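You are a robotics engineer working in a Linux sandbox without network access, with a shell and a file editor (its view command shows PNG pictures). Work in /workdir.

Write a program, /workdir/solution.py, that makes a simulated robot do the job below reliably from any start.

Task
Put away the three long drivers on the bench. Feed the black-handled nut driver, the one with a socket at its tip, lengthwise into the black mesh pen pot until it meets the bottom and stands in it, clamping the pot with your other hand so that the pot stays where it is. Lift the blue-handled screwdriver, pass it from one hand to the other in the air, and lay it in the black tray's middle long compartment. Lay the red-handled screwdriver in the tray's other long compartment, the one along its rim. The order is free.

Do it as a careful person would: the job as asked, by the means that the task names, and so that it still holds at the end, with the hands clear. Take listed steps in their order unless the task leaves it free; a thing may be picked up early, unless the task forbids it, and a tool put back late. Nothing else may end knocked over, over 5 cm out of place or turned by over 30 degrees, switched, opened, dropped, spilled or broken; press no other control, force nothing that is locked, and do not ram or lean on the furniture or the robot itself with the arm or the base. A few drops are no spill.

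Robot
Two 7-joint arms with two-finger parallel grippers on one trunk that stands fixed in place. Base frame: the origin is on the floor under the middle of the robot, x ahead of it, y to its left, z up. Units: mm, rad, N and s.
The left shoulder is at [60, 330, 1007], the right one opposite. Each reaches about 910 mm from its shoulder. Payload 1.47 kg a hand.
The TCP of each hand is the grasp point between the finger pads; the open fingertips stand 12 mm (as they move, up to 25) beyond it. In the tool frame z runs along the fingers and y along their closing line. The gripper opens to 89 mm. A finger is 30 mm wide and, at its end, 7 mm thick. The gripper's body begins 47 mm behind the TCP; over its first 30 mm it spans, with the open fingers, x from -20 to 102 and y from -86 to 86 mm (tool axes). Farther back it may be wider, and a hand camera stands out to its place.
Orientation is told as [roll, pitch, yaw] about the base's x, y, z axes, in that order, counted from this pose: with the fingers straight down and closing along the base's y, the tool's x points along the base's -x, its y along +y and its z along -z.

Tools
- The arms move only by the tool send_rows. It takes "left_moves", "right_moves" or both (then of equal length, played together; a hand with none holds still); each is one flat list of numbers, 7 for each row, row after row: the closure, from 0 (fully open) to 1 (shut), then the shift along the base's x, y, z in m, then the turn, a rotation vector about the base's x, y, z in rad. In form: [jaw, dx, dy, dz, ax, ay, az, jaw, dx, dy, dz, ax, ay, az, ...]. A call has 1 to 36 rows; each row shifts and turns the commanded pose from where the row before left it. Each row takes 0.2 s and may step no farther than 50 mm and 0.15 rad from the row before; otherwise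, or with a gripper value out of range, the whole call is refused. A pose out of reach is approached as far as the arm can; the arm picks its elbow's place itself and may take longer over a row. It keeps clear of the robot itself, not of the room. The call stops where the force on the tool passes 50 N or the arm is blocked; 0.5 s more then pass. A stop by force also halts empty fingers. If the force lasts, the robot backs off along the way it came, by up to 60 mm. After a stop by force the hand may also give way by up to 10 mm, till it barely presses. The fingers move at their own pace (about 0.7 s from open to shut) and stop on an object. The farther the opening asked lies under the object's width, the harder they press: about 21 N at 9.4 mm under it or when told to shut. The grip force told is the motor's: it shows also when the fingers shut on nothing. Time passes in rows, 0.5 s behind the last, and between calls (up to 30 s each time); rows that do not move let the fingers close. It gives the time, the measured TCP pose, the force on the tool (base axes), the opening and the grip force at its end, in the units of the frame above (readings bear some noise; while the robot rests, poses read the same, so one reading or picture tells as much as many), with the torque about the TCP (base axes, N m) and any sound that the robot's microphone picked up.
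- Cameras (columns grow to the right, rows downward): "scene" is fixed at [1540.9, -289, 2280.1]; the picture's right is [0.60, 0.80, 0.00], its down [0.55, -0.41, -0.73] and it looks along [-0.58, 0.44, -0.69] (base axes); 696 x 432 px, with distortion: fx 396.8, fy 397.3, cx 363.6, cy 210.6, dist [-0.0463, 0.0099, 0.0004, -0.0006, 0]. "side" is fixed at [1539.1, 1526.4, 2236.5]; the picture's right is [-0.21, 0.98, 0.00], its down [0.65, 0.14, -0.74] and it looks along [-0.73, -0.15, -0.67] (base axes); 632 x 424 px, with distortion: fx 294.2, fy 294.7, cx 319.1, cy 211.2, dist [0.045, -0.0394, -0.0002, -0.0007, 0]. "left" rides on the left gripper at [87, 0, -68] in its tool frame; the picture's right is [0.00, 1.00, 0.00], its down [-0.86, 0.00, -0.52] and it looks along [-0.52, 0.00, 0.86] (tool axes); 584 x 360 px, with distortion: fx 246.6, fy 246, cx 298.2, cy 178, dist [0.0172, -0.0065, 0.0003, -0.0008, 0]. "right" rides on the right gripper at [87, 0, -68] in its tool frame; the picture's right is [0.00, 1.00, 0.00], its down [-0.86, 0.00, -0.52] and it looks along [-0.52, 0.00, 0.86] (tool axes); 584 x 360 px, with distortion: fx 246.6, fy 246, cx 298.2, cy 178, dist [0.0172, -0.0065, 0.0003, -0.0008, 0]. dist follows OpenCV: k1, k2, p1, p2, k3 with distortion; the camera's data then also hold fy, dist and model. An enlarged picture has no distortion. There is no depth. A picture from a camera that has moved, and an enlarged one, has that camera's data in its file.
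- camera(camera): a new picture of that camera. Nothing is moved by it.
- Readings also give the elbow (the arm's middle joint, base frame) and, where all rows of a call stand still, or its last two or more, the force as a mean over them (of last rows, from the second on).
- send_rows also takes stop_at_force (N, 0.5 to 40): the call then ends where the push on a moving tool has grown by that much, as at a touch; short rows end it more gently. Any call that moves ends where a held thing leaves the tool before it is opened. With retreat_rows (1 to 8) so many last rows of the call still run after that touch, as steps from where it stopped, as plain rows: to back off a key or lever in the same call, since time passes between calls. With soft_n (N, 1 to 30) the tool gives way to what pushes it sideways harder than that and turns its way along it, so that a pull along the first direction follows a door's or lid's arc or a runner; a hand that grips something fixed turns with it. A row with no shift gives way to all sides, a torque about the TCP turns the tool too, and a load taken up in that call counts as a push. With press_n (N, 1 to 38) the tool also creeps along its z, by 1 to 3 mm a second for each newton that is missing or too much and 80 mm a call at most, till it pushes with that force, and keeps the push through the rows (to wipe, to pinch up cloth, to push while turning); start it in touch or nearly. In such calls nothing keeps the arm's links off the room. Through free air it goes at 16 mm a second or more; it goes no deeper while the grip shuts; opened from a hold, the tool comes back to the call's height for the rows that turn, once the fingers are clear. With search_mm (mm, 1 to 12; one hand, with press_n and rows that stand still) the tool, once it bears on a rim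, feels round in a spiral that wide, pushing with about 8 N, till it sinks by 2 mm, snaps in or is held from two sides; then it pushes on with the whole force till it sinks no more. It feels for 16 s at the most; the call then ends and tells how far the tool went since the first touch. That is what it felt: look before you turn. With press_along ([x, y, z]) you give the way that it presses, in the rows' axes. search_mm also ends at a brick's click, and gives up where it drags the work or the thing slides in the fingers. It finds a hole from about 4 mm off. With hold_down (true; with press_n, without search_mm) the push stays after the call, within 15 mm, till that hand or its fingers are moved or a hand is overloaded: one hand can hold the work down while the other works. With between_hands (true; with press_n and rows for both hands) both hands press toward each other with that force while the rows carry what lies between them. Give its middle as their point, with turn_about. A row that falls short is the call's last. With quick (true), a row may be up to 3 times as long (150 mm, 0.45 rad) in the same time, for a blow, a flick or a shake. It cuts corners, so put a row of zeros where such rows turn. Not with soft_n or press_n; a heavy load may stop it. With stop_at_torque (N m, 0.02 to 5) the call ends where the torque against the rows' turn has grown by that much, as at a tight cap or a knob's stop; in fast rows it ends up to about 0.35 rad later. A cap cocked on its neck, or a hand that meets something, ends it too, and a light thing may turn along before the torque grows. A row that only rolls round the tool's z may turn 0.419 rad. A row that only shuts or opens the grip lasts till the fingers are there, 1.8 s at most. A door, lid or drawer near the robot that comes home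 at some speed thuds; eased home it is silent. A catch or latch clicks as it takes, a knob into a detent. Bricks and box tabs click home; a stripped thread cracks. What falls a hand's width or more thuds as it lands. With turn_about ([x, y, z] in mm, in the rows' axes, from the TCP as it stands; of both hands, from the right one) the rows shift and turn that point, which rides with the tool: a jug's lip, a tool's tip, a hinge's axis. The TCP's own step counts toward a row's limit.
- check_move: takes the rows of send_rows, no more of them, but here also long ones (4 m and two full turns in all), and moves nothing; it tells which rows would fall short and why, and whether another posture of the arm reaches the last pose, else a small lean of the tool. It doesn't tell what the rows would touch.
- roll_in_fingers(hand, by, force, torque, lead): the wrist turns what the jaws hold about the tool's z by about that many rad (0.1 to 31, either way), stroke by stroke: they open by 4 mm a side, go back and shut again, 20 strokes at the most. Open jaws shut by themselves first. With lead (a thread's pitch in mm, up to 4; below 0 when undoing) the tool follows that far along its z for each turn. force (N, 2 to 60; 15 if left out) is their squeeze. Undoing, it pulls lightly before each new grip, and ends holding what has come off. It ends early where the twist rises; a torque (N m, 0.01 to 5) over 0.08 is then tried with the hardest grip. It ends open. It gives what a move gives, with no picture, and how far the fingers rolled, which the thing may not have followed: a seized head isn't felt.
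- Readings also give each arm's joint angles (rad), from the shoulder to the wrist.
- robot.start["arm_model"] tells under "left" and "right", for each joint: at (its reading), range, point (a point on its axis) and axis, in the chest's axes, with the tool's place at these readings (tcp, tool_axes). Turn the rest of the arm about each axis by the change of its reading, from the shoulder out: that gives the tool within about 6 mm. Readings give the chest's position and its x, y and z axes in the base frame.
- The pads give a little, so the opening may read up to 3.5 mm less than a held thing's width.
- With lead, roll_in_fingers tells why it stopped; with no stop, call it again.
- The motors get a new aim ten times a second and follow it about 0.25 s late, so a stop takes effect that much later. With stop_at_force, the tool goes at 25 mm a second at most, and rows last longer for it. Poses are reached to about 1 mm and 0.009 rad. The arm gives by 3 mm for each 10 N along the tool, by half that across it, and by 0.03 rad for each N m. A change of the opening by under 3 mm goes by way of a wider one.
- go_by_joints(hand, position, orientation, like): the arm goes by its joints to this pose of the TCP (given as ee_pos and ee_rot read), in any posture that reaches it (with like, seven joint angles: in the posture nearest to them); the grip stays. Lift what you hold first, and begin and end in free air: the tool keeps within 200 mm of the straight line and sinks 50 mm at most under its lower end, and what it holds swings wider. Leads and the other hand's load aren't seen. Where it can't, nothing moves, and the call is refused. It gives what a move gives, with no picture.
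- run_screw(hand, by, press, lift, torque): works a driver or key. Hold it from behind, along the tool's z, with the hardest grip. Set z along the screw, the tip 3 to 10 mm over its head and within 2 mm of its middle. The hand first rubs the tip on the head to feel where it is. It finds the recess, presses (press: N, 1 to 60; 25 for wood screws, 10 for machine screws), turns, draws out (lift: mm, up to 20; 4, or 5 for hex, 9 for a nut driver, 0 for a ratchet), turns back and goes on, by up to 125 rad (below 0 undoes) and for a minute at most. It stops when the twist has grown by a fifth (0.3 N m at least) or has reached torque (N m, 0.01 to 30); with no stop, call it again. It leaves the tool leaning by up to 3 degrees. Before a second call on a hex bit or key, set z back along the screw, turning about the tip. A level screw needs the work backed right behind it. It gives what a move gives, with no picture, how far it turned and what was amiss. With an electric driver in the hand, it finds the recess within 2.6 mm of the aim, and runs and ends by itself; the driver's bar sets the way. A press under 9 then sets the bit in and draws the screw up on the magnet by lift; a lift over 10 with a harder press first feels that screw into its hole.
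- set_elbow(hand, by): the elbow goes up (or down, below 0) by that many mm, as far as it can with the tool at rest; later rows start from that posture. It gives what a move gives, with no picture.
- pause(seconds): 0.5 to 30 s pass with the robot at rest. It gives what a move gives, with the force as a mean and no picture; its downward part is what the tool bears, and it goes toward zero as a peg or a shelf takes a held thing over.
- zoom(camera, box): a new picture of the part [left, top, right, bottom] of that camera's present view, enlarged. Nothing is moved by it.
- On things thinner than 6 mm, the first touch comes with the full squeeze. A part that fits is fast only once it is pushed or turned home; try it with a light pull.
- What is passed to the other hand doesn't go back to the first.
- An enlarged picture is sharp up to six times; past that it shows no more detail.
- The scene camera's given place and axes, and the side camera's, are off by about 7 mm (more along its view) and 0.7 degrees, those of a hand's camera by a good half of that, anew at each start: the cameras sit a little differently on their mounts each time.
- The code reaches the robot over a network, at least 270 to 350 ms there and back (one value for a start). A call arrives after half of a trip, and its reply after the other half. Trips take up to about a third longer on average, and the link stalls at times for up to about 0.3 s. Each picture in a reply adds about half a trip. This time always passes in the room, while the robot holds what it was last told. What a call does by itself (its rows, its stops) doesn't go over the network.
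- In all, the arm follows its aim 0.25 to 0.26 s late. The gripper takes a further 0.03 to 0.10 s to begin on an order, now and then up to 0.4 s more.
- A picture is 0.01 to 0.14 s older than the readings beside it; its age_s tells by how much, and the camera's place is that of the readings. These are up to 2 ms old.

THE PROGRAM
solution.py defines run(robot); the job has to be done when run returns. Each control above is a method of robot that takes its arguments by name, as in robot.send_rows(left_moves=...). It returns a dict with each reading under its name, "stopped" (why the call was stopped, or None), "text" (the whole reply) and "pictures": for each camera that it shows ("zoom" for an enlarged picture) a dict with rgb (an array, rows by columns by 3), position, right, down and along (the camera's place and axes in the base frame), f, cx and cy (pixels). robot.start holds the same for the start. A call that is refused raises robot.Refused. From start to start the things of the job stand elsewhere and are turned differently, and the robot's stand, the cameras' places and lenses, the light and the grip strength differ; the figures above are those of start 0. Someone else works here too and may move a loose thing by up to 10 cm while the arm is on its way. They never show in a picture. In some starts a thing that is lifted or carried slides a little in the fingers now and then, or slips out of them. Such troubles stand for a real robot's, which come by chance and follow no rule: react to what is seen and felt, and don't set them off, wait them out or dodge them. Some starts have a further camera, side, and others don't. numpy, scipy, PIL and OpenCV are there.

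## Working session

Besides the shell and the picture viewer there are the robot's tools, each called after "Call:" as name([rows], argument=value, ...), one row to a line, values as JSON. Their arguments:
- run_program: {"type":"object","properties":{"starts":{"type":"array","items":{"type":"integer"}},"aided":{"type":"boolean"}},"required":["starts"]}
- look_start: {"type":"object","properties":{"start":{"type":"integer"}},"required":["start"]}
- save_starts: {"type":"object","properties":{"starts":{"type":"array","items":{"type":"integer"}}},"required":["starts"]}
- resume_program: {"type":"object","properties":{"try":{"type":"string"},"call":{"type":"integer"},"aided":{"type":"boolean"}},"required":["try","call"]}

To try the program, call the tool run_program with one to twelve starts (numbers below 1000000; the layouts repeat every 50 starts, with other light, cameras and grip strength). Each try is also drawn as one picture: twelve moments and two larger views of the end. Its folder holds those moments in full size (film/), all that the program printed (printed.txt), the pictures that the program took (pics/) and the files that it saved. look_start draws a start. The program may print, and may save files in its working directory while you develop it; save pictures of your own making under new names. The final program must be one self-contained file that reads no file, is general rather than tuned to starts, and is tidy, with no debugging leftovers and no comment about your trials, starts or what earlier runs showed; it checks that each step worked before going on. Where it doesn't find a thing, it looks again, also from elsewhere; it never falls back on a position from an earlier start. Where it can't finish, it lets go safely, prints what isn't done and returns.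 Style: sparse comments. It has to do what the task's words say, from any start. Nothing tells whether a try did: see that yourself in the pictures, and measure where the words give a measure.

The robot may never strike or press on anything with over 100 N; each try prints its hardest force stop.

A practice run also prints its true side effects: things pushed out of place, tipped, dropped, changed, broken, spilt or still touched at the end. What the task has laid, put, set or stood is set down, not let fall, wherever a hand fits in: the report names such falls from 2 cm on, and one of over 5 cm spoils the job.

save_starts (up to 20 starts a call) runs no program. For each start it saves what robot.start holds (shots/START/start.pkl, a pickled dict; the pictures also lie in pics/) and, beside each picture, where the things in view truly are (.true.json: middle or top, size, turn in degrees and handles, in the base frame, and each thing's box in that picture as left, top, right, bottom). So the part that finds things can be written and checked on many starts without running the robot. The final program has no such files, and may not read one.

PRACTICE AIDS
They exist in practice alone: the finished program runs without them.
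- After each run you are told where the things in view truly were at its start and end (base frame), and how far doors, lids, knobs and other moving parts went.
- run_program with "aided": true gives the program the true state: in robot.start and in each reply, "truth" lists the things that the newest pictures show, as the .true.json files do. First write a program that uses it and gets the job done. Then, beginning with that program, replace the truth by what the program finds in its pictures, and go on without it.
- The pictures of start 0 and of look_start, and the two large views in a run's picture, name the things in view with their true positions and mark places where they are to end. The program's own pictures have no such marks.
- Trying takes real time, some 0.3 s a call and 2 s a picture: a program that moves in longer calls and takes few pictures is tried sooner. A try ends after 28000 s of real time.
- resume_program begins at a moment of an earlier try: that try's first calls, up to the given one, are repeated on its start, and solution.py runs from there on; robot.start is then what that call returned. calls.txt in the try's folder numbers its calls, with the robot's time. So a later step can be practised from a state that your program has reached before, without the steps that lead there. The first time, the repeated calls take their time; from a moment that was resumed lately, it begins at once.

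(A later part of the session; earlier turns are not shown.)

```bash
cd /workdir && cat src/a_head.py src/c_arms.py src/d_space.py
```

```text
"""Puts the two screwdrivers into the tray and the nut driver into the pen pot. Units: mm, rad, N."""
from contextlib import suppress
from itertools import islice, product

import cv2
import numpy as np
from scipy.linalg import null_space
from scipy.spatial.distance import cdist
from scipy.spatial.transform import Rotation

X, Y, Z = np.eye(3)
HANDS = ("left", "right")
OTHER = {"left": "right", "right": "left"}
SIDE = {"left": 1, "right": -1}
FINGERS_DOWN = np.diag([-1.0, 1.0, -1.0])
FULL_OPEN = 88.9
BENCH_GUESS = 750.0


class Failed(Exception):
    """A step did not work. It is tried again; cost is how much patience that takes."""
    cost = 2


class Refused(Failed):
    """The robot did not take a call."""


class Slipped(Failed):
    """A driver has left the fingers."""
    cost = 1


class NoWay(Failed):
    """A thing was not found, or no grip for it."""
    cost = 6


class Lost(Failed):
    """A thing is not where it was last seen."""

    def __init__(self, thing):
        super().__init__(f"the {thing.name} is not where it was")
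        self.thing = thing


def unit(v):
    return v / np.maximum(np.linalg.norm(v, axis=-1, keepdims=True), 1e-9)


def across(v, axis):
    """The direction of v's part at right angles to axis."""
    return unit(v - np.sum(v * axis, -1, keepdims=True) * axis)


def turn(axis, degrees):
    return Rotation.from_rotvec(np.radians(degrees) * axis).as_matrix()


def heading(angle):
    return np.stack([np.cos(angle), np.sin(angle), np.zeros_like(angle)], -1)


def ramp(value, low, high):
    return np.clip((value - low) / (high - low), 0, 1)


def mean_where(values, where, empty=0.0):
    count = where.sum(-1)
    return np.where(count > 0, (values * where).sum(-1) / np.maximum(count, 1), empty)


def fingertip(width):
    """How far the fingertips stand beyond the TCP at this opening."""
    return np.sqrt(55.0 ** 2 - (width / 2 - 8.5) ** 2) - 29.8


class Pose:
    def __init__(self, p, R):
        self.p, self.R = np.asarray(p, float), np.asarray(R, float)

    def apply(self, points):
        return points @ self.R.T + self.p

    def local(self, points):
        return (points - self.p) @ self.R

    def shifted(self, by):
        return Pose(self.p + by, self.R)

    def back(self, by):
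        return self.shifted(-by * self.R[:, 2])

    def turned(self, R, about):
        return Pose(about + R @ (self.p - about), R @ self.R)


# ---------------------------------------------------------------- arms

def hand_spheres(width):
    """Spheres (x, y, z, radius) that stand for the gripper, its camera and the wrist, in the tool frame."""
    tip, half = fingertip(width), width / 2
    joint = np.array([half + 9, tip - 46])
    knuckle = np.array([39 + 0.385 * width, -45 - 25 * (width / FULL_OPEN) ** 2.5])
    finger = ([(x, half + 3.4, tip - 3.4, 3.4) for x in (-12, -4, 4, 12)]
              + [(x, half + r, tip - z, r) for x, r in ((-11, 4), (0, 7.3), (11, 4)) for z in (17, 25, 33)]
              + [(-7, *joint, 9), (7, *joint, 9), (0, *(joint + knuckle) / 2, 12), (0, *knuckle, 14),
                 (0, 36, -72, 22), (0, 14, -72, 26), (0, 20, -105, 32), (0, 12, -140, 38)])
    rest = [(0, 0, -180, 42), (0, 0, -215, 45), (88, 0, -81, 21), (62, 0, -102, 15), (-40, 0, -100, 24)]
    return np.r_[finger, np.array(finger) * [1, -1, 1, 1], rest]


def placed(spheres, p, R):
    """The spheres at one or many poses."""
    middles = spheres[:, :3] @ np.swapaxes(R, -1, -2) + p[..., None, :]
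    return np.concatenate([middles, np.broadcast_to(spheres[:, 3:], middles.shape[:-1] + (1,))], -1)


def bottom(spheres):
    return (spheres[..., 2] - spheres[..., 3]).min(-1)


def stacked(poses):
    return np.array([pose.p for pose in poses]), np.array([pose.R for pose in poses])


def pointing(z, x):
    """The tool's axes with the fingers along z and the camera on the side of x."""
    z = unit(z)
    x = across(x, z)
    return np.c_[x, np.cross(z, x), z]


class Arm:
    """Kinematics for batches of joint angles."""
    EASY = np.array([0.0, 0.3, 0.0, 1.2, 0.0, 1.0, 0.0])
    PULL = np.array([0.12, 0.12, 0.4, 0.12, 0.12, 0.12, 0.04])
    SEEDS = np.array([[0, 0.3, 0, 1.2, 0, 1, roll] for roll in (-2, 0, 2)]
                     + [[0, 0.4, 0, 1.8, 1.5, 1.2, roll] for roll in (-2, 0, 2)])

    def __init__(self, start, hand):
        model, chest = start["arm_model"][hand], Pose(start["chest position"], np.transpose(start["chest axes"]))
        self.zero, (self.low, self.high) = np.array(model["at"]), np.transpose(model["range"])
        self.points, self.axes = chest.apply(np.array(model["point"])), unit(np.array(model["axis"]) @ chest.R.T)
        self.tcp = chest.apply(np.array(model["tcp"]))
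        self.tool = Rotation.from_matrix(chest.R @ np.transpose(model["tool_axes"])).as_matrix()
        self.cross = np.array([np.cross(np.eye(3), axis) for axis in self.axes])

    def forward(self, q):
        R, shift, points, axes = np.eye(3)[None], np.zeros((len(q), 3)), [], []
        for angle, point, axis, K in zip((q - self.zero).T[..., None, None], self.points, self.axes, self.cross):
            points.append(R @ point + shift)
            R = R @ (np.eye(3) + np.sin(angle) * K + (1 - np.cos(angle)) * (K @ K))
            axes.append(R @ axis)
            shift = points[-1] - R @ point
        return R @ self.tcp + shift, R @ self.tool, np.stack(points, 1), np.stack(axes, 1)

    def solve(self, p, R, q, rounds=36):
        """Joint angles near q for the poses, and what each posture costs (infinite if it falls short)."""
        for left in range(rounds, -1, -1):
            tcp, tool, points, axes = self.forward(q)
            error = np.c_[(p - tcp) / 300, Rotation.from_matrix(R @ tool.swapaxes(1, 2)).as_rotvec()]
            if not left:
                return q, np.where(np.abs(error).max(1) < 0.004, self.strain(q), np.inf)
            J = np.concatenate([np.cross(axes, tcp[:, None] - points) / 300, axes], 2).swapaxes(1, 2)
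            drift = self.PULL * (self.EASY - q) + np.clip(q, self.low + 0.5, self.high - 0.5) - q
            drift = drift[..., None] * (left > 6)
            gains = np.linalg.solve(J @ J.swapaxes(1, 2) + 1e-3 * np.eye(6), error[..., None] - J @ drift)
            step = (J.swapaxes(1, 2) @ gains + drift)[..., 0]
            step *= 0.4 / np.maximum(np.abs(step).max(1, keepdims=True), 0.4)
            q = np.clip(q + step, self.low + 0.05, self.high - 0.05)

    def strain(self, q):
        """Grows near a joint's stop, with the arm stretched, the wrist straight or the elbow swung out."""
        room = np.minimum(q - self.low, self.high - q)
        return (3 * (ramp(room, 0.45, 0) ** 2).sum(1) + 3 * ramp(q[:, 3], 2.2, 2.75) ** 2
                + 3 * ramp(q[:, 5], 0.5, 0) + 0.5 * q[:, 2] ** 2 + 2 * ramp(np.abs(q[:, 0]), 1.2, 2.0))

    def spheres(self, q, tool_spheres):
        """Spheres on the links from the elbow on, and those that ride on the tool."""
        tcp, tool, points, _ = self.forward(q)
        elbow, wrist = points[:, 3:4], points[:, 5:6]
        links = elbow + np.linspace(0, 1, 7)[:, None] * (wrist - elbow)
        radii = np.broadcast_to(np.linspace(70, 55, 7)[:, None], (len(q), 7, 1))
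        return np.concatenate([np.concatenate([links, radii], 2), placed(tool_spheres, tcp, tool)], 1)


class Rig:
    """The robot: its readings, plain moves and pictures. watch is called after each move."""

    def __init__(self, robot, watch):
        self.robot, self.now, self.watch = robot, robot.start, watch
        self.arms = {hand: Arm(robot.start, hand) for hand in HANDS}
        self.jaw = {hand: max(0.0, 1 - self.width(hand) / FULL_OPEN) for hand in HANDS}
        self.cameras = {}

    def tool(self, hand):
        return Pose(self.now[hand + "_ee_pos"],
                    Rotation.from_euler("xyz", self.now[hand + "_ee_rot"]).as_matrix() @ FINGERS_DOWN)

    def joints(self, hand):
        return np.array(self.now[hand + "_joint angles"])

    def width(self, hand):
        return self.now[hand + "_width"]

    def call(self, control, **arguments):
        try:
            self.now = getattr(self.robot, control)(**arguments)
        except self.robot.Refused as refusal:
            raise Refused(f"{control} was refused: {refusal}") from None
        self.watch()
        return self.now["stopped"]

    def rows(self, hand, steps, **options):
        """Plays steps (shift in mm, turn in rad); returns why they were stopped, if they were."""
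        rows = np.c_[np.full(len(steps), self.jaw[hand]), np.array(steps) / [1000, 1000, 1000, 1, 1, 1]]
        return self.call("send_rows", **{hand + "_moves": rows.ravel().tolist()}, **options)

    def way_to(self, hand, goal):
        tool = self.tool(hand)
        return np.r_[goal.p - tool.p, Rotation.from_matrix(goal.R @ tool.R.T).as_rotvec()]

    def line(self, hand, goal, step=22.0):
        """Moves straight to a pose through free air, easing in and out."""
        way = self.way_to(hand, goal)
        count = int(np.clip(2 + 1.6 * max(np.linalg.norm(way[:3]) / step, np.linalg.norm(way[3:]) / 0.1), 2, 35))
        shares = np.r_[np.diff(-0.5 * np.cos(np.linspace(0, np.pi, count + 1))), 0]
        stopped = self.rows(hand, shares[:, None] * way)
        if stopped or np.linalg.norm(self.way_to(hand, goal)[:3]) > 8:
            raise Failed(f"the {hand} hand did not get there ({stopped})")

    def feel(self, hand, goal, force, slow=0.0):
        """Moves towards a pose, creeping over the last stretch; tells whether something was touched."""
        way = self.way_to(hand, goal)
        length = np.linalg.norm(way[:3])
        slow, creeping = min(slow, 0.9 * length), int(np.ceil(slow / 1.5))
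        quick = int(np.clip(1 + (length - slow) / 5, 1, 35 - creeping))
        shares = [(1 - slow / length) / quick] * quick + [slow / length / max(creeping, 1)] * creeping + [0]
        return bool(self.rows(hand, np.outer(shares, way), stop_at_force=force))

    def grip(self, hand, opening):
        self.jaw[hand] = float(np.clip(1 - opening / FULL_OPEN, 0, 1))
        self.rows(hand, np.zeros((4, 6)))
        return self.width(hand)

    def weight(self, hand):
        self.rows(hand, np.zeros((5, 6)))
        return -self.now[hand + "_mean force"][2]

    def swing(self, hand, q):
        tcp, tool = self.arms[hand].forward(q[None])[:2]
        orientation = Rotation.from_matrix(tool[0] @ FINGERS_DOWN).as_euler("xyz")
        try:
            stopped = self.call("go_by_joints", hand=hand, position=tcp[0].tolist(), orientation=orientation.tolist(),
                                like=q.tolist())
        except Refused:
            stopped = self.trace(hand, q)
        if stopped or np.linalg.norm(self.tool(hand).p - tcp[0]) > 15:
            raise Failed(f"the {hand} arm did not get there")

    def trace(self, hand, q):
        """Follows by rows the tool's way of a move by the joints."""
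        here = self.joints(hand)
        for count in (12, 22, 35, 70, 140):
            shares = 0.5 - 0.5 * np.cos(np.linspace(0, np.pi, count + 1))[:, None]
            tcp, tool = self.arms[hand].forward(here + shares * (q - here))[:2]
            steps = np.c_[np.diff(tcp, axis=0), Rotation.from_matrix(tool[1:] @ tool[:-1].swapaxes(1, 2)).as_rotvec()]
            if np.linalg.norm(steps.reshape(-1, 2, 3), axis=2).max(0) @ [1 / 45, 1 / 0.14] < 1:
                break
        for first in range(0, count, 35):
            if stopped := self.rows(hand, steps[first:first + 35]):
                return stopped
        return None

    def view(self, hand, picture=None, calibrate=False):
        picture = picture or self.robot.camera(camera=hand)["pictures"][hand]
        if hand not in self.cameras:
            self.cameras[hand] = HandCamera(picture)
        if calibrate and self.width(hand) > FULL_OPEN - 0.6:
            self.cameras[hand].calibrate(picture)
        return View(picture, self.cameras[hand], [(self.tool(h), self.width(h)) for h in HANDS])


# ---------------------------------------------------------------- the workplace

class Workplace:
    """Knows where things are, finds them again and brings the hands past them."""
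    SURE, LIKELY, FAINT = 0.66, 0.42, 0.27
    OVER_BENCH, PAST_THINGS = 75.0, 35.0
    LOOKOUTS = ((490, 230), (490, -230), (450, 0), (420, 500), (680, 250), (680, -150), (400, -480), (300, 150))

    def __init__(self, robot):
        self.rig = Rig(robot, self.watch_loads)
        self.bench = BENCH_GUESS
        self.places, self.hints, self.loads, self.doubted = {}, {}, {}, set()

    def holder(self, thing):
        return next((hand for hand, load in self.loads.items() if load[0] is thing), None)

    def watch_loads(self):
        for hand, (driver, _) in list(self.loads.items()):
            if self.rig.width(hand) < 1.2:
                del self.loads[hand]
                self.hints[driver] = self.rig.tool(hand).p[:2]
                raise Slipped(f"the {driver.name} has slipped out of the {hand} hand")

    # ---- distances

    def outfit(self, hand, width=None):
        """The spheres that ride on a tool."""
        spheres = hand_spheres(self.rig.width(hand) if width is None else width)
        if hand in self.loads:
            driver, state = self.loads[hand]
            spheres = np.r_[spheres, driver.spheres(state)]
        return spheres

    def gaps(self, spheres, hand=None, without=()):
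        """For each set of spheres, its distance from the things and, for a hand, from the other arm."""
        points, radius = spheres[..., :3].reshape(-1, 3), spheres[..., 3]
        nearest, balls = np.full(len(points), 1e3), []
        for thing, state in self.places.items():
            if thing in without:
                continue
            if thing in DRIVERS:
                balls.append(thing.spheres(state))
            else:
                nearest = np.minimum(nearest, thing.distance(state, points))
        if hand:
            other = OTHER[hand]
            balls.append(self.rig.arms[other].spheres(self.rig.joints(other)[None], self.outfit(other))[0])
        for group in balls:
            nearest = np.minimum(nearest, (cdist(points, group[:, :3]) - group[:, 3]).min(1))
        return (nearest.reshape(radius.shape) - radius).min(-1)

    def headroom(self, hand, q):
        """By how much postures keep the distances that are wanted on the way."""
        spheres = self.rig.arms[hand].spheres(q, self.outfit(hand))
        return np.minimum(self.gaps(spheres, hand) - self.PAST_THINGS, bottom(spheres) - self.bench - self.OVER_BENCH)

    # ---- postures and ways

    def postures(self, hand, poses, *further):
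        """The best posture for each pose and its cost, if the arm can go on from it through the further poses."""
        arm, here = self.rig.arms[hand], self.rig.joints(hand)
        count, seeds = len(poses), len(arm.SEEDS)
        p, R = (np.repeat(a, seeds, 0) for a in stacked(poses))
        q, cost = arm.solve(p, R, np.tile(arm.SEEDS, (count, 1)))
        cost += 0.08 * np.abs(q - here).sum(1)
        best = cost.reshape(count, seeds).argmin(1) + seeds * np.arange(count)
        first, cost = q[best], cost[best]
        q = first
        for poses in further:
            q, more = arm.solve(*stacked(poses), q, rounds=14)
            links = arm.spheres(q, np.zeros((0, 4)))
            cost = cost + more + np.where((self.gaps(links) > 10) & (bottom(links) > self.bench + 35), 0, np.inf)
        return first, cost

    def travel(self, hand, goal):
        """Takes the arm to a posture, over things if the direct way is not clear."""
        arm, start = self.rig.arms[hand], self.rig.joints(hand)
        if np.abs(goal - start).max() < 0.02:
            return
        wanted = min(0.0, self.headroom(hand, np.array([start, goal])).min()) - 6
        shares = np.linspace(0, 1, 24)[:, None]
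        marks = np.array([start, (start + goal) / 2, goal])
        tcp, tool = arm.forward(marks)[:2]
        routes = [[goal]]
        for rise, side in product((70, 140, 220, 300), (0, 120)):
            raised, cost = arm.solve(tcp + [0, side * SIDE[hand], rise], tool, marks, rounds=20)
            routes += [[*raised[use], goal] for use in ([1], [0], [2], [0, 2], [0, 1, 2])
                       if np.isfinite(cost[use]).all()]
        for route in routes:
            path = np.concatenate([a + shares * (b - a) for a, b in zip([start] + route, route)])
            if self.headroom(hand, path).min() > wanted:
                for q in route:
                    self.rig.swing(hand, q)
                return
        raise Failed(f"there is no clear way for the {hand} arm")

    def go_to_one(self, hand, poses, costs=0.0):
        q, cost = self.postures(hand, poses)
        cost = cost + costs + np.where(self.headroom(hand, q) > -10, 0, np.inf)
        if not np.isfinite(cost.min()):
            raise Failed(f"the {hand} hand can't get there")
        self.travel(hand, q[cost.argmin()])

    def park(self, hand):
        """Takes a hand out of the other's way; one with a load stays low over the bench."""
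        spot = [560, 400, 170] if hand in self.loads else [380, 520, 300]
        spot = np.multiply(spot, [1, SIDE[hand], 1]) + self.bench * Z
        if np.linalg.norm(self.rig.tool(hand).p - spot) > 20:
            sides = (X, Y, -X, -Y) if hand in self.loads else (X,)
            self.go_to_one(hand, [Pose(spot, pointing(-Z, side)) for side in sides])

    def look_at(self, hand, point, distance=430.0, sights=(-Z,)):
        """Takes a picture of a point, with the camera looking along one of the sights."""
        mount, poses, costs = HandCamera.MOUNT, [], []
        for (rank, sight), side, farther in product(enumerate(sights), range(0, 360, 45), (1.0, 1.2)):
            R = pointing(sight, turn(Z, side) @ X) @ turn(Y, 17)
            poses.append(Pose(point - distance * farther * unit(sight) - R @ mount.p, R))
            costs.append(rank + farther + abs(np.sin(np.radians(side))))
        self.go_to_one(hand, poses, np.array(costs))
        return self.rig.view(hand, calibrate=True)

    # ---- finding things

    def floor_at(self, point):
        in_tray = TRAY in self.places and (np.abs(TRAY.pose(self.places[TRAY]).local(point)[:2]) < TRAY.HALF).all()
        return self.bench + TRAY.FLOOR * in_tray

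    def fit(self, thing, state, views):
        """Refines a state and tells how well each view agrees. A driver is at rest on the floor, if that fits."""
        if thing in DRIVERS:
            free = thing.refine(state, views, thing.LOOSE, start=7.0)
            floor = self.floor_at(free[:3])
            fits = [free] * int(bottom(thing.spheres(free)) > floor - 6) + [thing.settle(free, views, floor)]
        else:
            fits = [thing.refine(np.r_[state[:2], self.bench, state[3:]], views, thing.PRIOR, start=7.0)]
        beliefs = np.array([[thing.belief(fit, view) for view in views] for fit in fits])
        best = -1 if beliefs[-1].mean() > beliefs[0].mean() - 0.08 else 0
        return fits[best], beliefs[best]

    def showing(self, thing, state, views):
        """The views that show a thing near this state."""
        return [view for view in views
                if thing.belief(thing.refine(state, [view], thing.PRIOR, start=9.0), view) > self.LIKELY]

    def candidates(self, thing, view, near=None):
        """Where a view may show a thing, the likelier ways of resting first."""
        if thing not in DRIVERS:
            yield thing.find(view, self.bench, near)
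            return
        yield thing.find(view, self.bench if near is None else self.floor_at(near[:3]), near)
        if near is None or near[2] > self.bench + 60:
            if POT in self.places:
                yield thing.find_at_pot(view, self.places[POT])
            if thing is NUT:
                yield thing.find_upright(view, self.bench)
        for rise, sag in ((30, 0), (14, 14), (14, -10)):
            yield thing.find(view, self.bench + rise, near, sag)

    def mistaken(self, thing, state, view):
        """Whether what looks like the nut driver may be something else: it is half hidden, or another's dark grip."""
        sight = unit(state[:3] - view.eye)
        grips = [other for other in self.places.keys() & {FLAT, CROSS}
                 if np.linalg.norm(np.cross(self.places[other][:3] - view.eye, sight)) < 20]
        return thing is NUT and (not thing.in_view(state, view)
                                 or any(other.belief(self.places[other], view) > 0.3 for other in grips))

    def identify(self, thing, views, ways=1):
        """Notes the place on which the views agree best, if they agree well enough."""
        best, score = None, 0.0
        for view in views[::-1]:
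            for state, belief in islice(self.candidates(thing, view), ways):
                if belief < 0.3 or self.mistaken(thing, state, view):
                    continue
                others = self.showing(thing, state, [v for v in views if v is not view])
                state, beliefs = self.fit(thing, state, others + [view])
                total = max(beliefs.max() * 1.4, beliefs[beliefs > self.LIKELY].sum())
                if total > score:
                    best, score = state, total
                if score > 1.5:
                    break
            if score > 1.5:
                break
        if score > 1.0:
            self.places[thing] = best
        return score > 1.0

    def doubt(self, thing):
        """Has a thing looked for again; until then the hands keep clear of its old place."""
        if thing in self.places:
            self.hints[thing] = self.places[thing][:2]
            self.doubted.add(thing)

    def search(self, thing):
        """Looks round the bench, nearest to where it was last, until the thing is found."""
        spots, views = np.array(self.LOOKOUTS, float), []
        if thing in self.hints:
            spots = np.r_[spots, np.clip(self.hints[thing], [350, -500], [650, 500]) + [[0, 0], [60, 90]]]
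            spots = spots[np.argsort(np.linalg.norm(spots - self.hints[thing], axis=1))]
        for spot in spots:
            hand = min(HANDS, key=lambda h: 1000 * (h in self.loads) - SIDE[h] * np.clip(spot[1], -400, 400))
            try:
                self.park(OTHER[hand])
                self.rig.grip(hand, 0 if hand in self.loads else FULL_OPEN)
                views.append(self.look_at(hand, np.r_[spot, self.bench]))
            except Failed:
                continue
            self.refresh(views[-1])
            if self.identify(thing, views[-2:], ways=1 if len(views) < 2 else None):
                return
        self.places.pop(thing, None)

    def locate(self, *needed):
        for thing in dict.fromkeys((*needed, *self.doubted)):
            if not self.holder(thing) and (thing in self.doubted or thing not in self.places):
                self.doubted.discard(thing)
                self.search(thing)
                if thing in needed and thing not in self.places:
                    raise NoWay(f"the {thing.name} was not found")

    def staying(self, thing, views):
        """A thing's state if it has kept its height and direction, and how well the last view agrees."""
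        state = thing.refine(self.places[thing], views, thing.KEPT)
        return state, thing.belief(state, views[-1])

    def follow(self, thing, views, least=LIKELY):
        """Brings a thing's place up to date from the last view; tells how far off it was."""
        old, view = self.places[thing], views[-1]
        state, (belief,) = self.fit(thing, old, [view])
        for other, other_belief in self.candidates(thing, view, old) if belief < self.SURE else ():
            if other_belief > belief + 0.1 and not self.mistaken(thing, other, view):
                state, (belief,) = self.fit(thing, other, [view])
            if belief >= self.SURE:
                break
        kept, kept_belief = self.staying(thing, views)
        if thing in DRIVERS and belief < self.SURE and kept_belief > max(belief - 0.3, self.FAINT):
            state = kept
        elif belief < least:
            raise Lost(thing)
        elif len(views) > 1 and thing.apart(state, old) < 8:
            state = self.fit(thing, state, views)[0]
        self.places[thing] = state
        return thing.apart(state, old)

    def refresh(self, view, without=()):
        """Looks after the things that this view should show; tells whether one has moved."""
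        moved = False
        for thing, state in list(self.places.items()):
            if thing not in without and thing.in_view(state, view) and self.staying(thing, [view])[1] < self.FAINT:
                with suppress(Lost):
                    moved |= self.follow(thing, [view], self.SURE) > 8
        return moved

    def survey(self):
        start = self.rig.robot.start["pictures"]
        views = [self.rig.view(hand, start.get(hand), calibrate=True) for hand in HANDS]
        for hand, (x, y) in zip(HANDS, self.LOOKOUTS):
            with suppress(Failed):
                views.append(self.look_at(hand, np.array([x, y, self.bench])))
        for thing in (TRAY, POT, *DRIVERS):
            self.identify(thing, views)
        heights = [thing.refine(state, showing, thing.LOOSE)[2] - thing.height for thing, state in self.places.items()
                   if len(showing := self.showing(thing, state, views)) > 1]
        if len(heights) > 2:
            self.bench = float(np.median(heights))
```

```bash
cd /workdir && python - <<'E'
import cv2,numpy as np
r='runs/038_start1095/pics/'
names=['058_right','062_right','074_right','076_right','080_right','111_right','114_right','123_right','181_left','185_right','187_right','200_right']
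ims=[]
for n in names:
    im=cv2.imread(r+n+'.png'); im=cv2.resize(im,(467,288),interpolation=cv2.INTER_AREA); cv2.putText(im,n,(4,16),0,0.55,(0,0,255),2); ims.append(im)
cv2.imwrite('v/f1095.png',np.vstack([np.hstack(ims[i:i+3]) for i in range(0,12,3)]))
E
```

```text
(no output)
```

View /workdir/v/f1095.png

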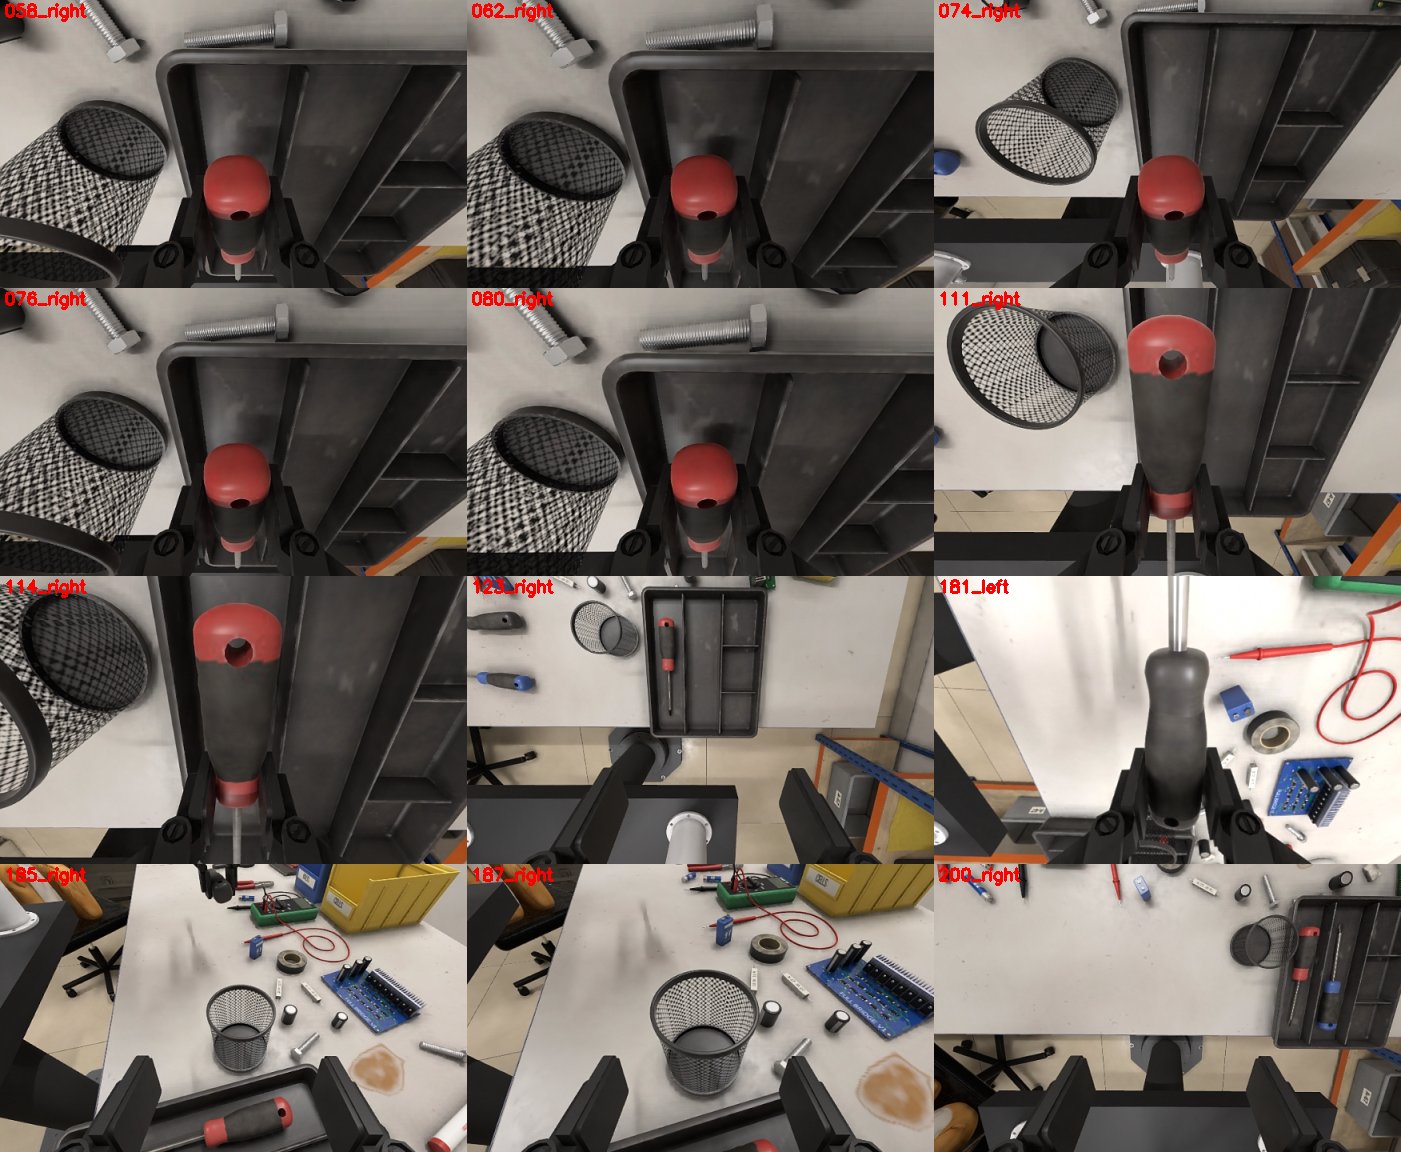

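View /workdir/runs/038_start1095/film/06_336s.png

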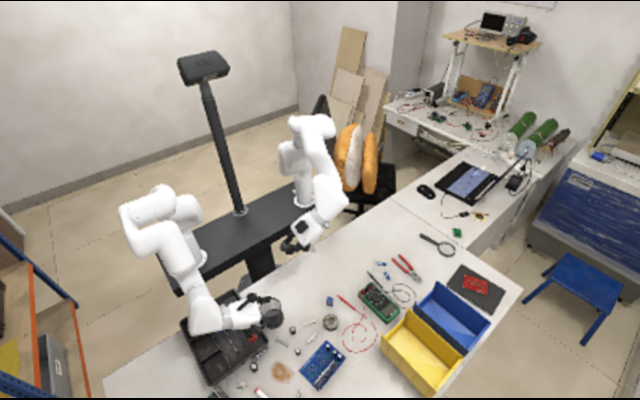

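```bash
cd /workdir && cat src/z_dev.py; ls *.py | tr '\n' ' '; cat runs/038_start1095/pics/062_right.json; echo; cat runs/038_start1095/pics/080_right.json; echo; cat runs/038_start1095/pics/058_right.json
```

```text
# ---- DEV ONLY
import pickle as _pk, time as _t, traceback as _tb, functools as _ft
_LOG, _TXT = [], []
_DROPS, _CHANCE = 0, dict(lay=0.3, hand_over=0.08, feed=0.12)
def _say(*a):
    _TXT.append(' '.join(str(x) for x in a))
np.set_printoptions(precision=2, suppress=True, linewidth=200)
class _Spy:
    def __init__(s, robot):
        s.robot, s.start, s.Refused, s.n = robot, robot.start, robot.Refused, 0
        _LOG.append(('start', {}, robot.start, None))
        s.dropped, s.rng = [], np.random.default_rng(int(robot.start['pictures']['left']['rgb'].sum()) + 1)
    def __getattr__(s, name):
        def call(**k):
            try: r = getattr(s.robot, name)(**k)
            except s.robot.Refused as e:
                s.n += 1; _LOG.append(('pad', {}, _JOB[0].rig.now, _LOG[-1][3])); _say(f'  {s.n} REFUSED', name, e); raise
            s.n += 1
            j = _JOB[0]
            if _DROPS and name in ('send_rows', 'go_by_joints') and j.loads and len(s.dropped) < _DROPS and _STACK[-1] in _CHANCE:
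                (h, (d, x)), = j.loads.items()
                low = carried(Pose(r[h + '_ee_pos'], Rotation.from_euler('xyz', r[h + '_ee_rot']).as_matrix() @ FINGERS_DOWN), x)
                if r[h + '_grip_force'] > 5 and low[2] > 800 and r[OTHER[h] + '_width'] > 40 and s.rng.random() < _CHANCE[_STACK[-1]]:
                    s.robot.send_rows(**{h + '_moves': [0.4, 0, 0, 0, 0, 0, 0] * 3})
                    r = s.robot.send_rows(**{h + '_moves': [1, 0, 0, 0, 0, 0, 0] * 5})
                    s.dropped.append(d); print('FORCED', _STACK[-1], np.round(low[:3]))
            _LOG.append((name, k, r, dict(loads={h: (d.name, x.copy()) for h, (d, x) in j.loads.items()}, places={t.name: x.copy() for t, x in j.places.items()}, where=list(_STACK), jaw=dict(j.rig.jaw), bench=j.bench, offs={h: c.offset.copy() for h, c in j.rig.cameras.items()})))
            if name in ('camera', 'zoom'): _say(f'  {s.n} camera', k['camera'])
            elif name == 'check_move': _say(f'  {s.n} check', r['text'][:300])
            else:
                h = k.get('hand') or ('left' if 'left_moves' in k else 'right')
                _say(f"  {s.n} {name[:4]} {h} t{r['time']:.0f}", np.round(r[h + '_ee_pos'], 1), 'w', r['left_width'], r['right_width'], 'F', r[h + '_contact_force'], 'g', r[h + '_grip_force'], 'q', np.round(r[h + '_joint angles'], 1), (r['stopped'] or '')[:90])
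            return r
        return call
_JOB, _STACK = [None], []
def _short(x):
    if isinstance(x, Thing): return x.name
    if isinstance(x, (list, tuple)): return '[' + ','.join(_short(y) for y in x[:6]) + ']'
    if isinstance(x, (View, Pose)): return type(x).__name__
    if isinstance(x, float): return f'{x:.2f}'
    return str(x)
def _trace(cls, name, enter=False):
    f = getattr(cls, name, None)
    if f is None: return
    @_ft.wraps(f)
    def g(self, *a, **k):
        tag = name + '(' + ','.join(_short(x) for x in a) + ')'
        if enter: _say('>', tag)
        _STACK.append(name); t0 = _t.process_time()
        try: r = f(self, *a, **k)
        except Failed as e:
            _say('!', tag, repr(e)); raise
        finally: _STACK.pop()
        extra = ''
        if name == 'check_load' and a[0] in self.loads: extra = self.loads[a[0]][1]
        if name in ('follow', 'identify'): extra = self.places.get(a[0])
        if not enter: _say('=', tag, '->', _short(r), extra, f'cpu{_t.process_time() - t0:.1f}')
        return r
    setattr(cls, name, g)
for _n in 'survey search stow pick hand_over lay stand clamp feed withdraw put_back inspect'.split(): _trace(Job, _n, True)
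for _n in 'identify refresh follow check_load plan_pick plan_lay in_place'.split(): _trace(Job, _n)
def run(robot):
    spy = _Spy(robot)
    job = _JOB[0] = Job(spy)
    try: job.run()
    except Exception as e:
        _say(_tb.format_exc()); print('EXC', repr(e)[:200])
    finally:
        open('trace.txt', 'w').write('\n'.join(_TXT) + '\n')
        _pk.dump(_LOG, open('log.pkl', 'wb'))
ba.py ba2.py base.py cam.py dev.py e1.py e10.py e11.py e12.py e2.py e3.py e4.py e5.py e6.py e7.py e8.py e9.py final_a.py final_b.py final_c.py fing.py fing2.py holds.py kin.py meas.py meas2.py mont.py resume.py solution.py sub.py t_align.py t_col.py t_end.py t_feed.py t_find.py t_hold.py t_hold2.py t_inpot.py t_intray.py t_land.py t_lift.py t_lift2.py t_load.py t_moves.py t_mv.py t_pass.py t_path.py t_plan.py t_plan2.py t_prof.py t_q.py t_q2.py t_refresh.py t_repick.py t_replan.py t_res1054.py t_ridge.py t_ridge2.py t_shape.py t_show.py t_slip.py t_survey.py t_tray.py t_x.py tab.py x_collect.py {"position": [665.0, -288.3, 865.1], "right": [0.0022, -1.0, -0.0022], "down": [-0.7888, -0.003, 0.6147], "along": [-0.6147, 0.0003, -0.7888], "f": 246.6, "cx": 298.2, "cy": 178.0, "fy": 246.0, "dist": [0.0172, -0.0065, 0.0003, -0.0008, 0], "model": "radial", "age_s": 0.031}
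{"position": [671.4, -290.1, 861.5], "right": [0.0079, -1.0, 0.0049], "down": [-0.7718, -0.003, 0.6359], "along": [-0.6358, -0.0087, -0.7718], "f": 246.6, "cx": 298.2, "cy": 178.0, "fy": 246.0, "dist": [0.0172, -0.0065, 0.0003, -0.0008, 0], "model": "radial", "age_s": 0.032}
{"position": [671.8, -291.1, 886.7], "right": [0.0025, -1.0, -0.0001], "down": [-0.7732, -0.002, 0.6342], "along": [-0.6342, -0.0015, -0.7732], "f": 246.6, "cx": 298.2, "cy": 178.0, "fy": 246.0, "dist": [0.0172, -0.0065, 0.0003, -0.0008, 0], "model": "radial", "age_s": 0.055}
```

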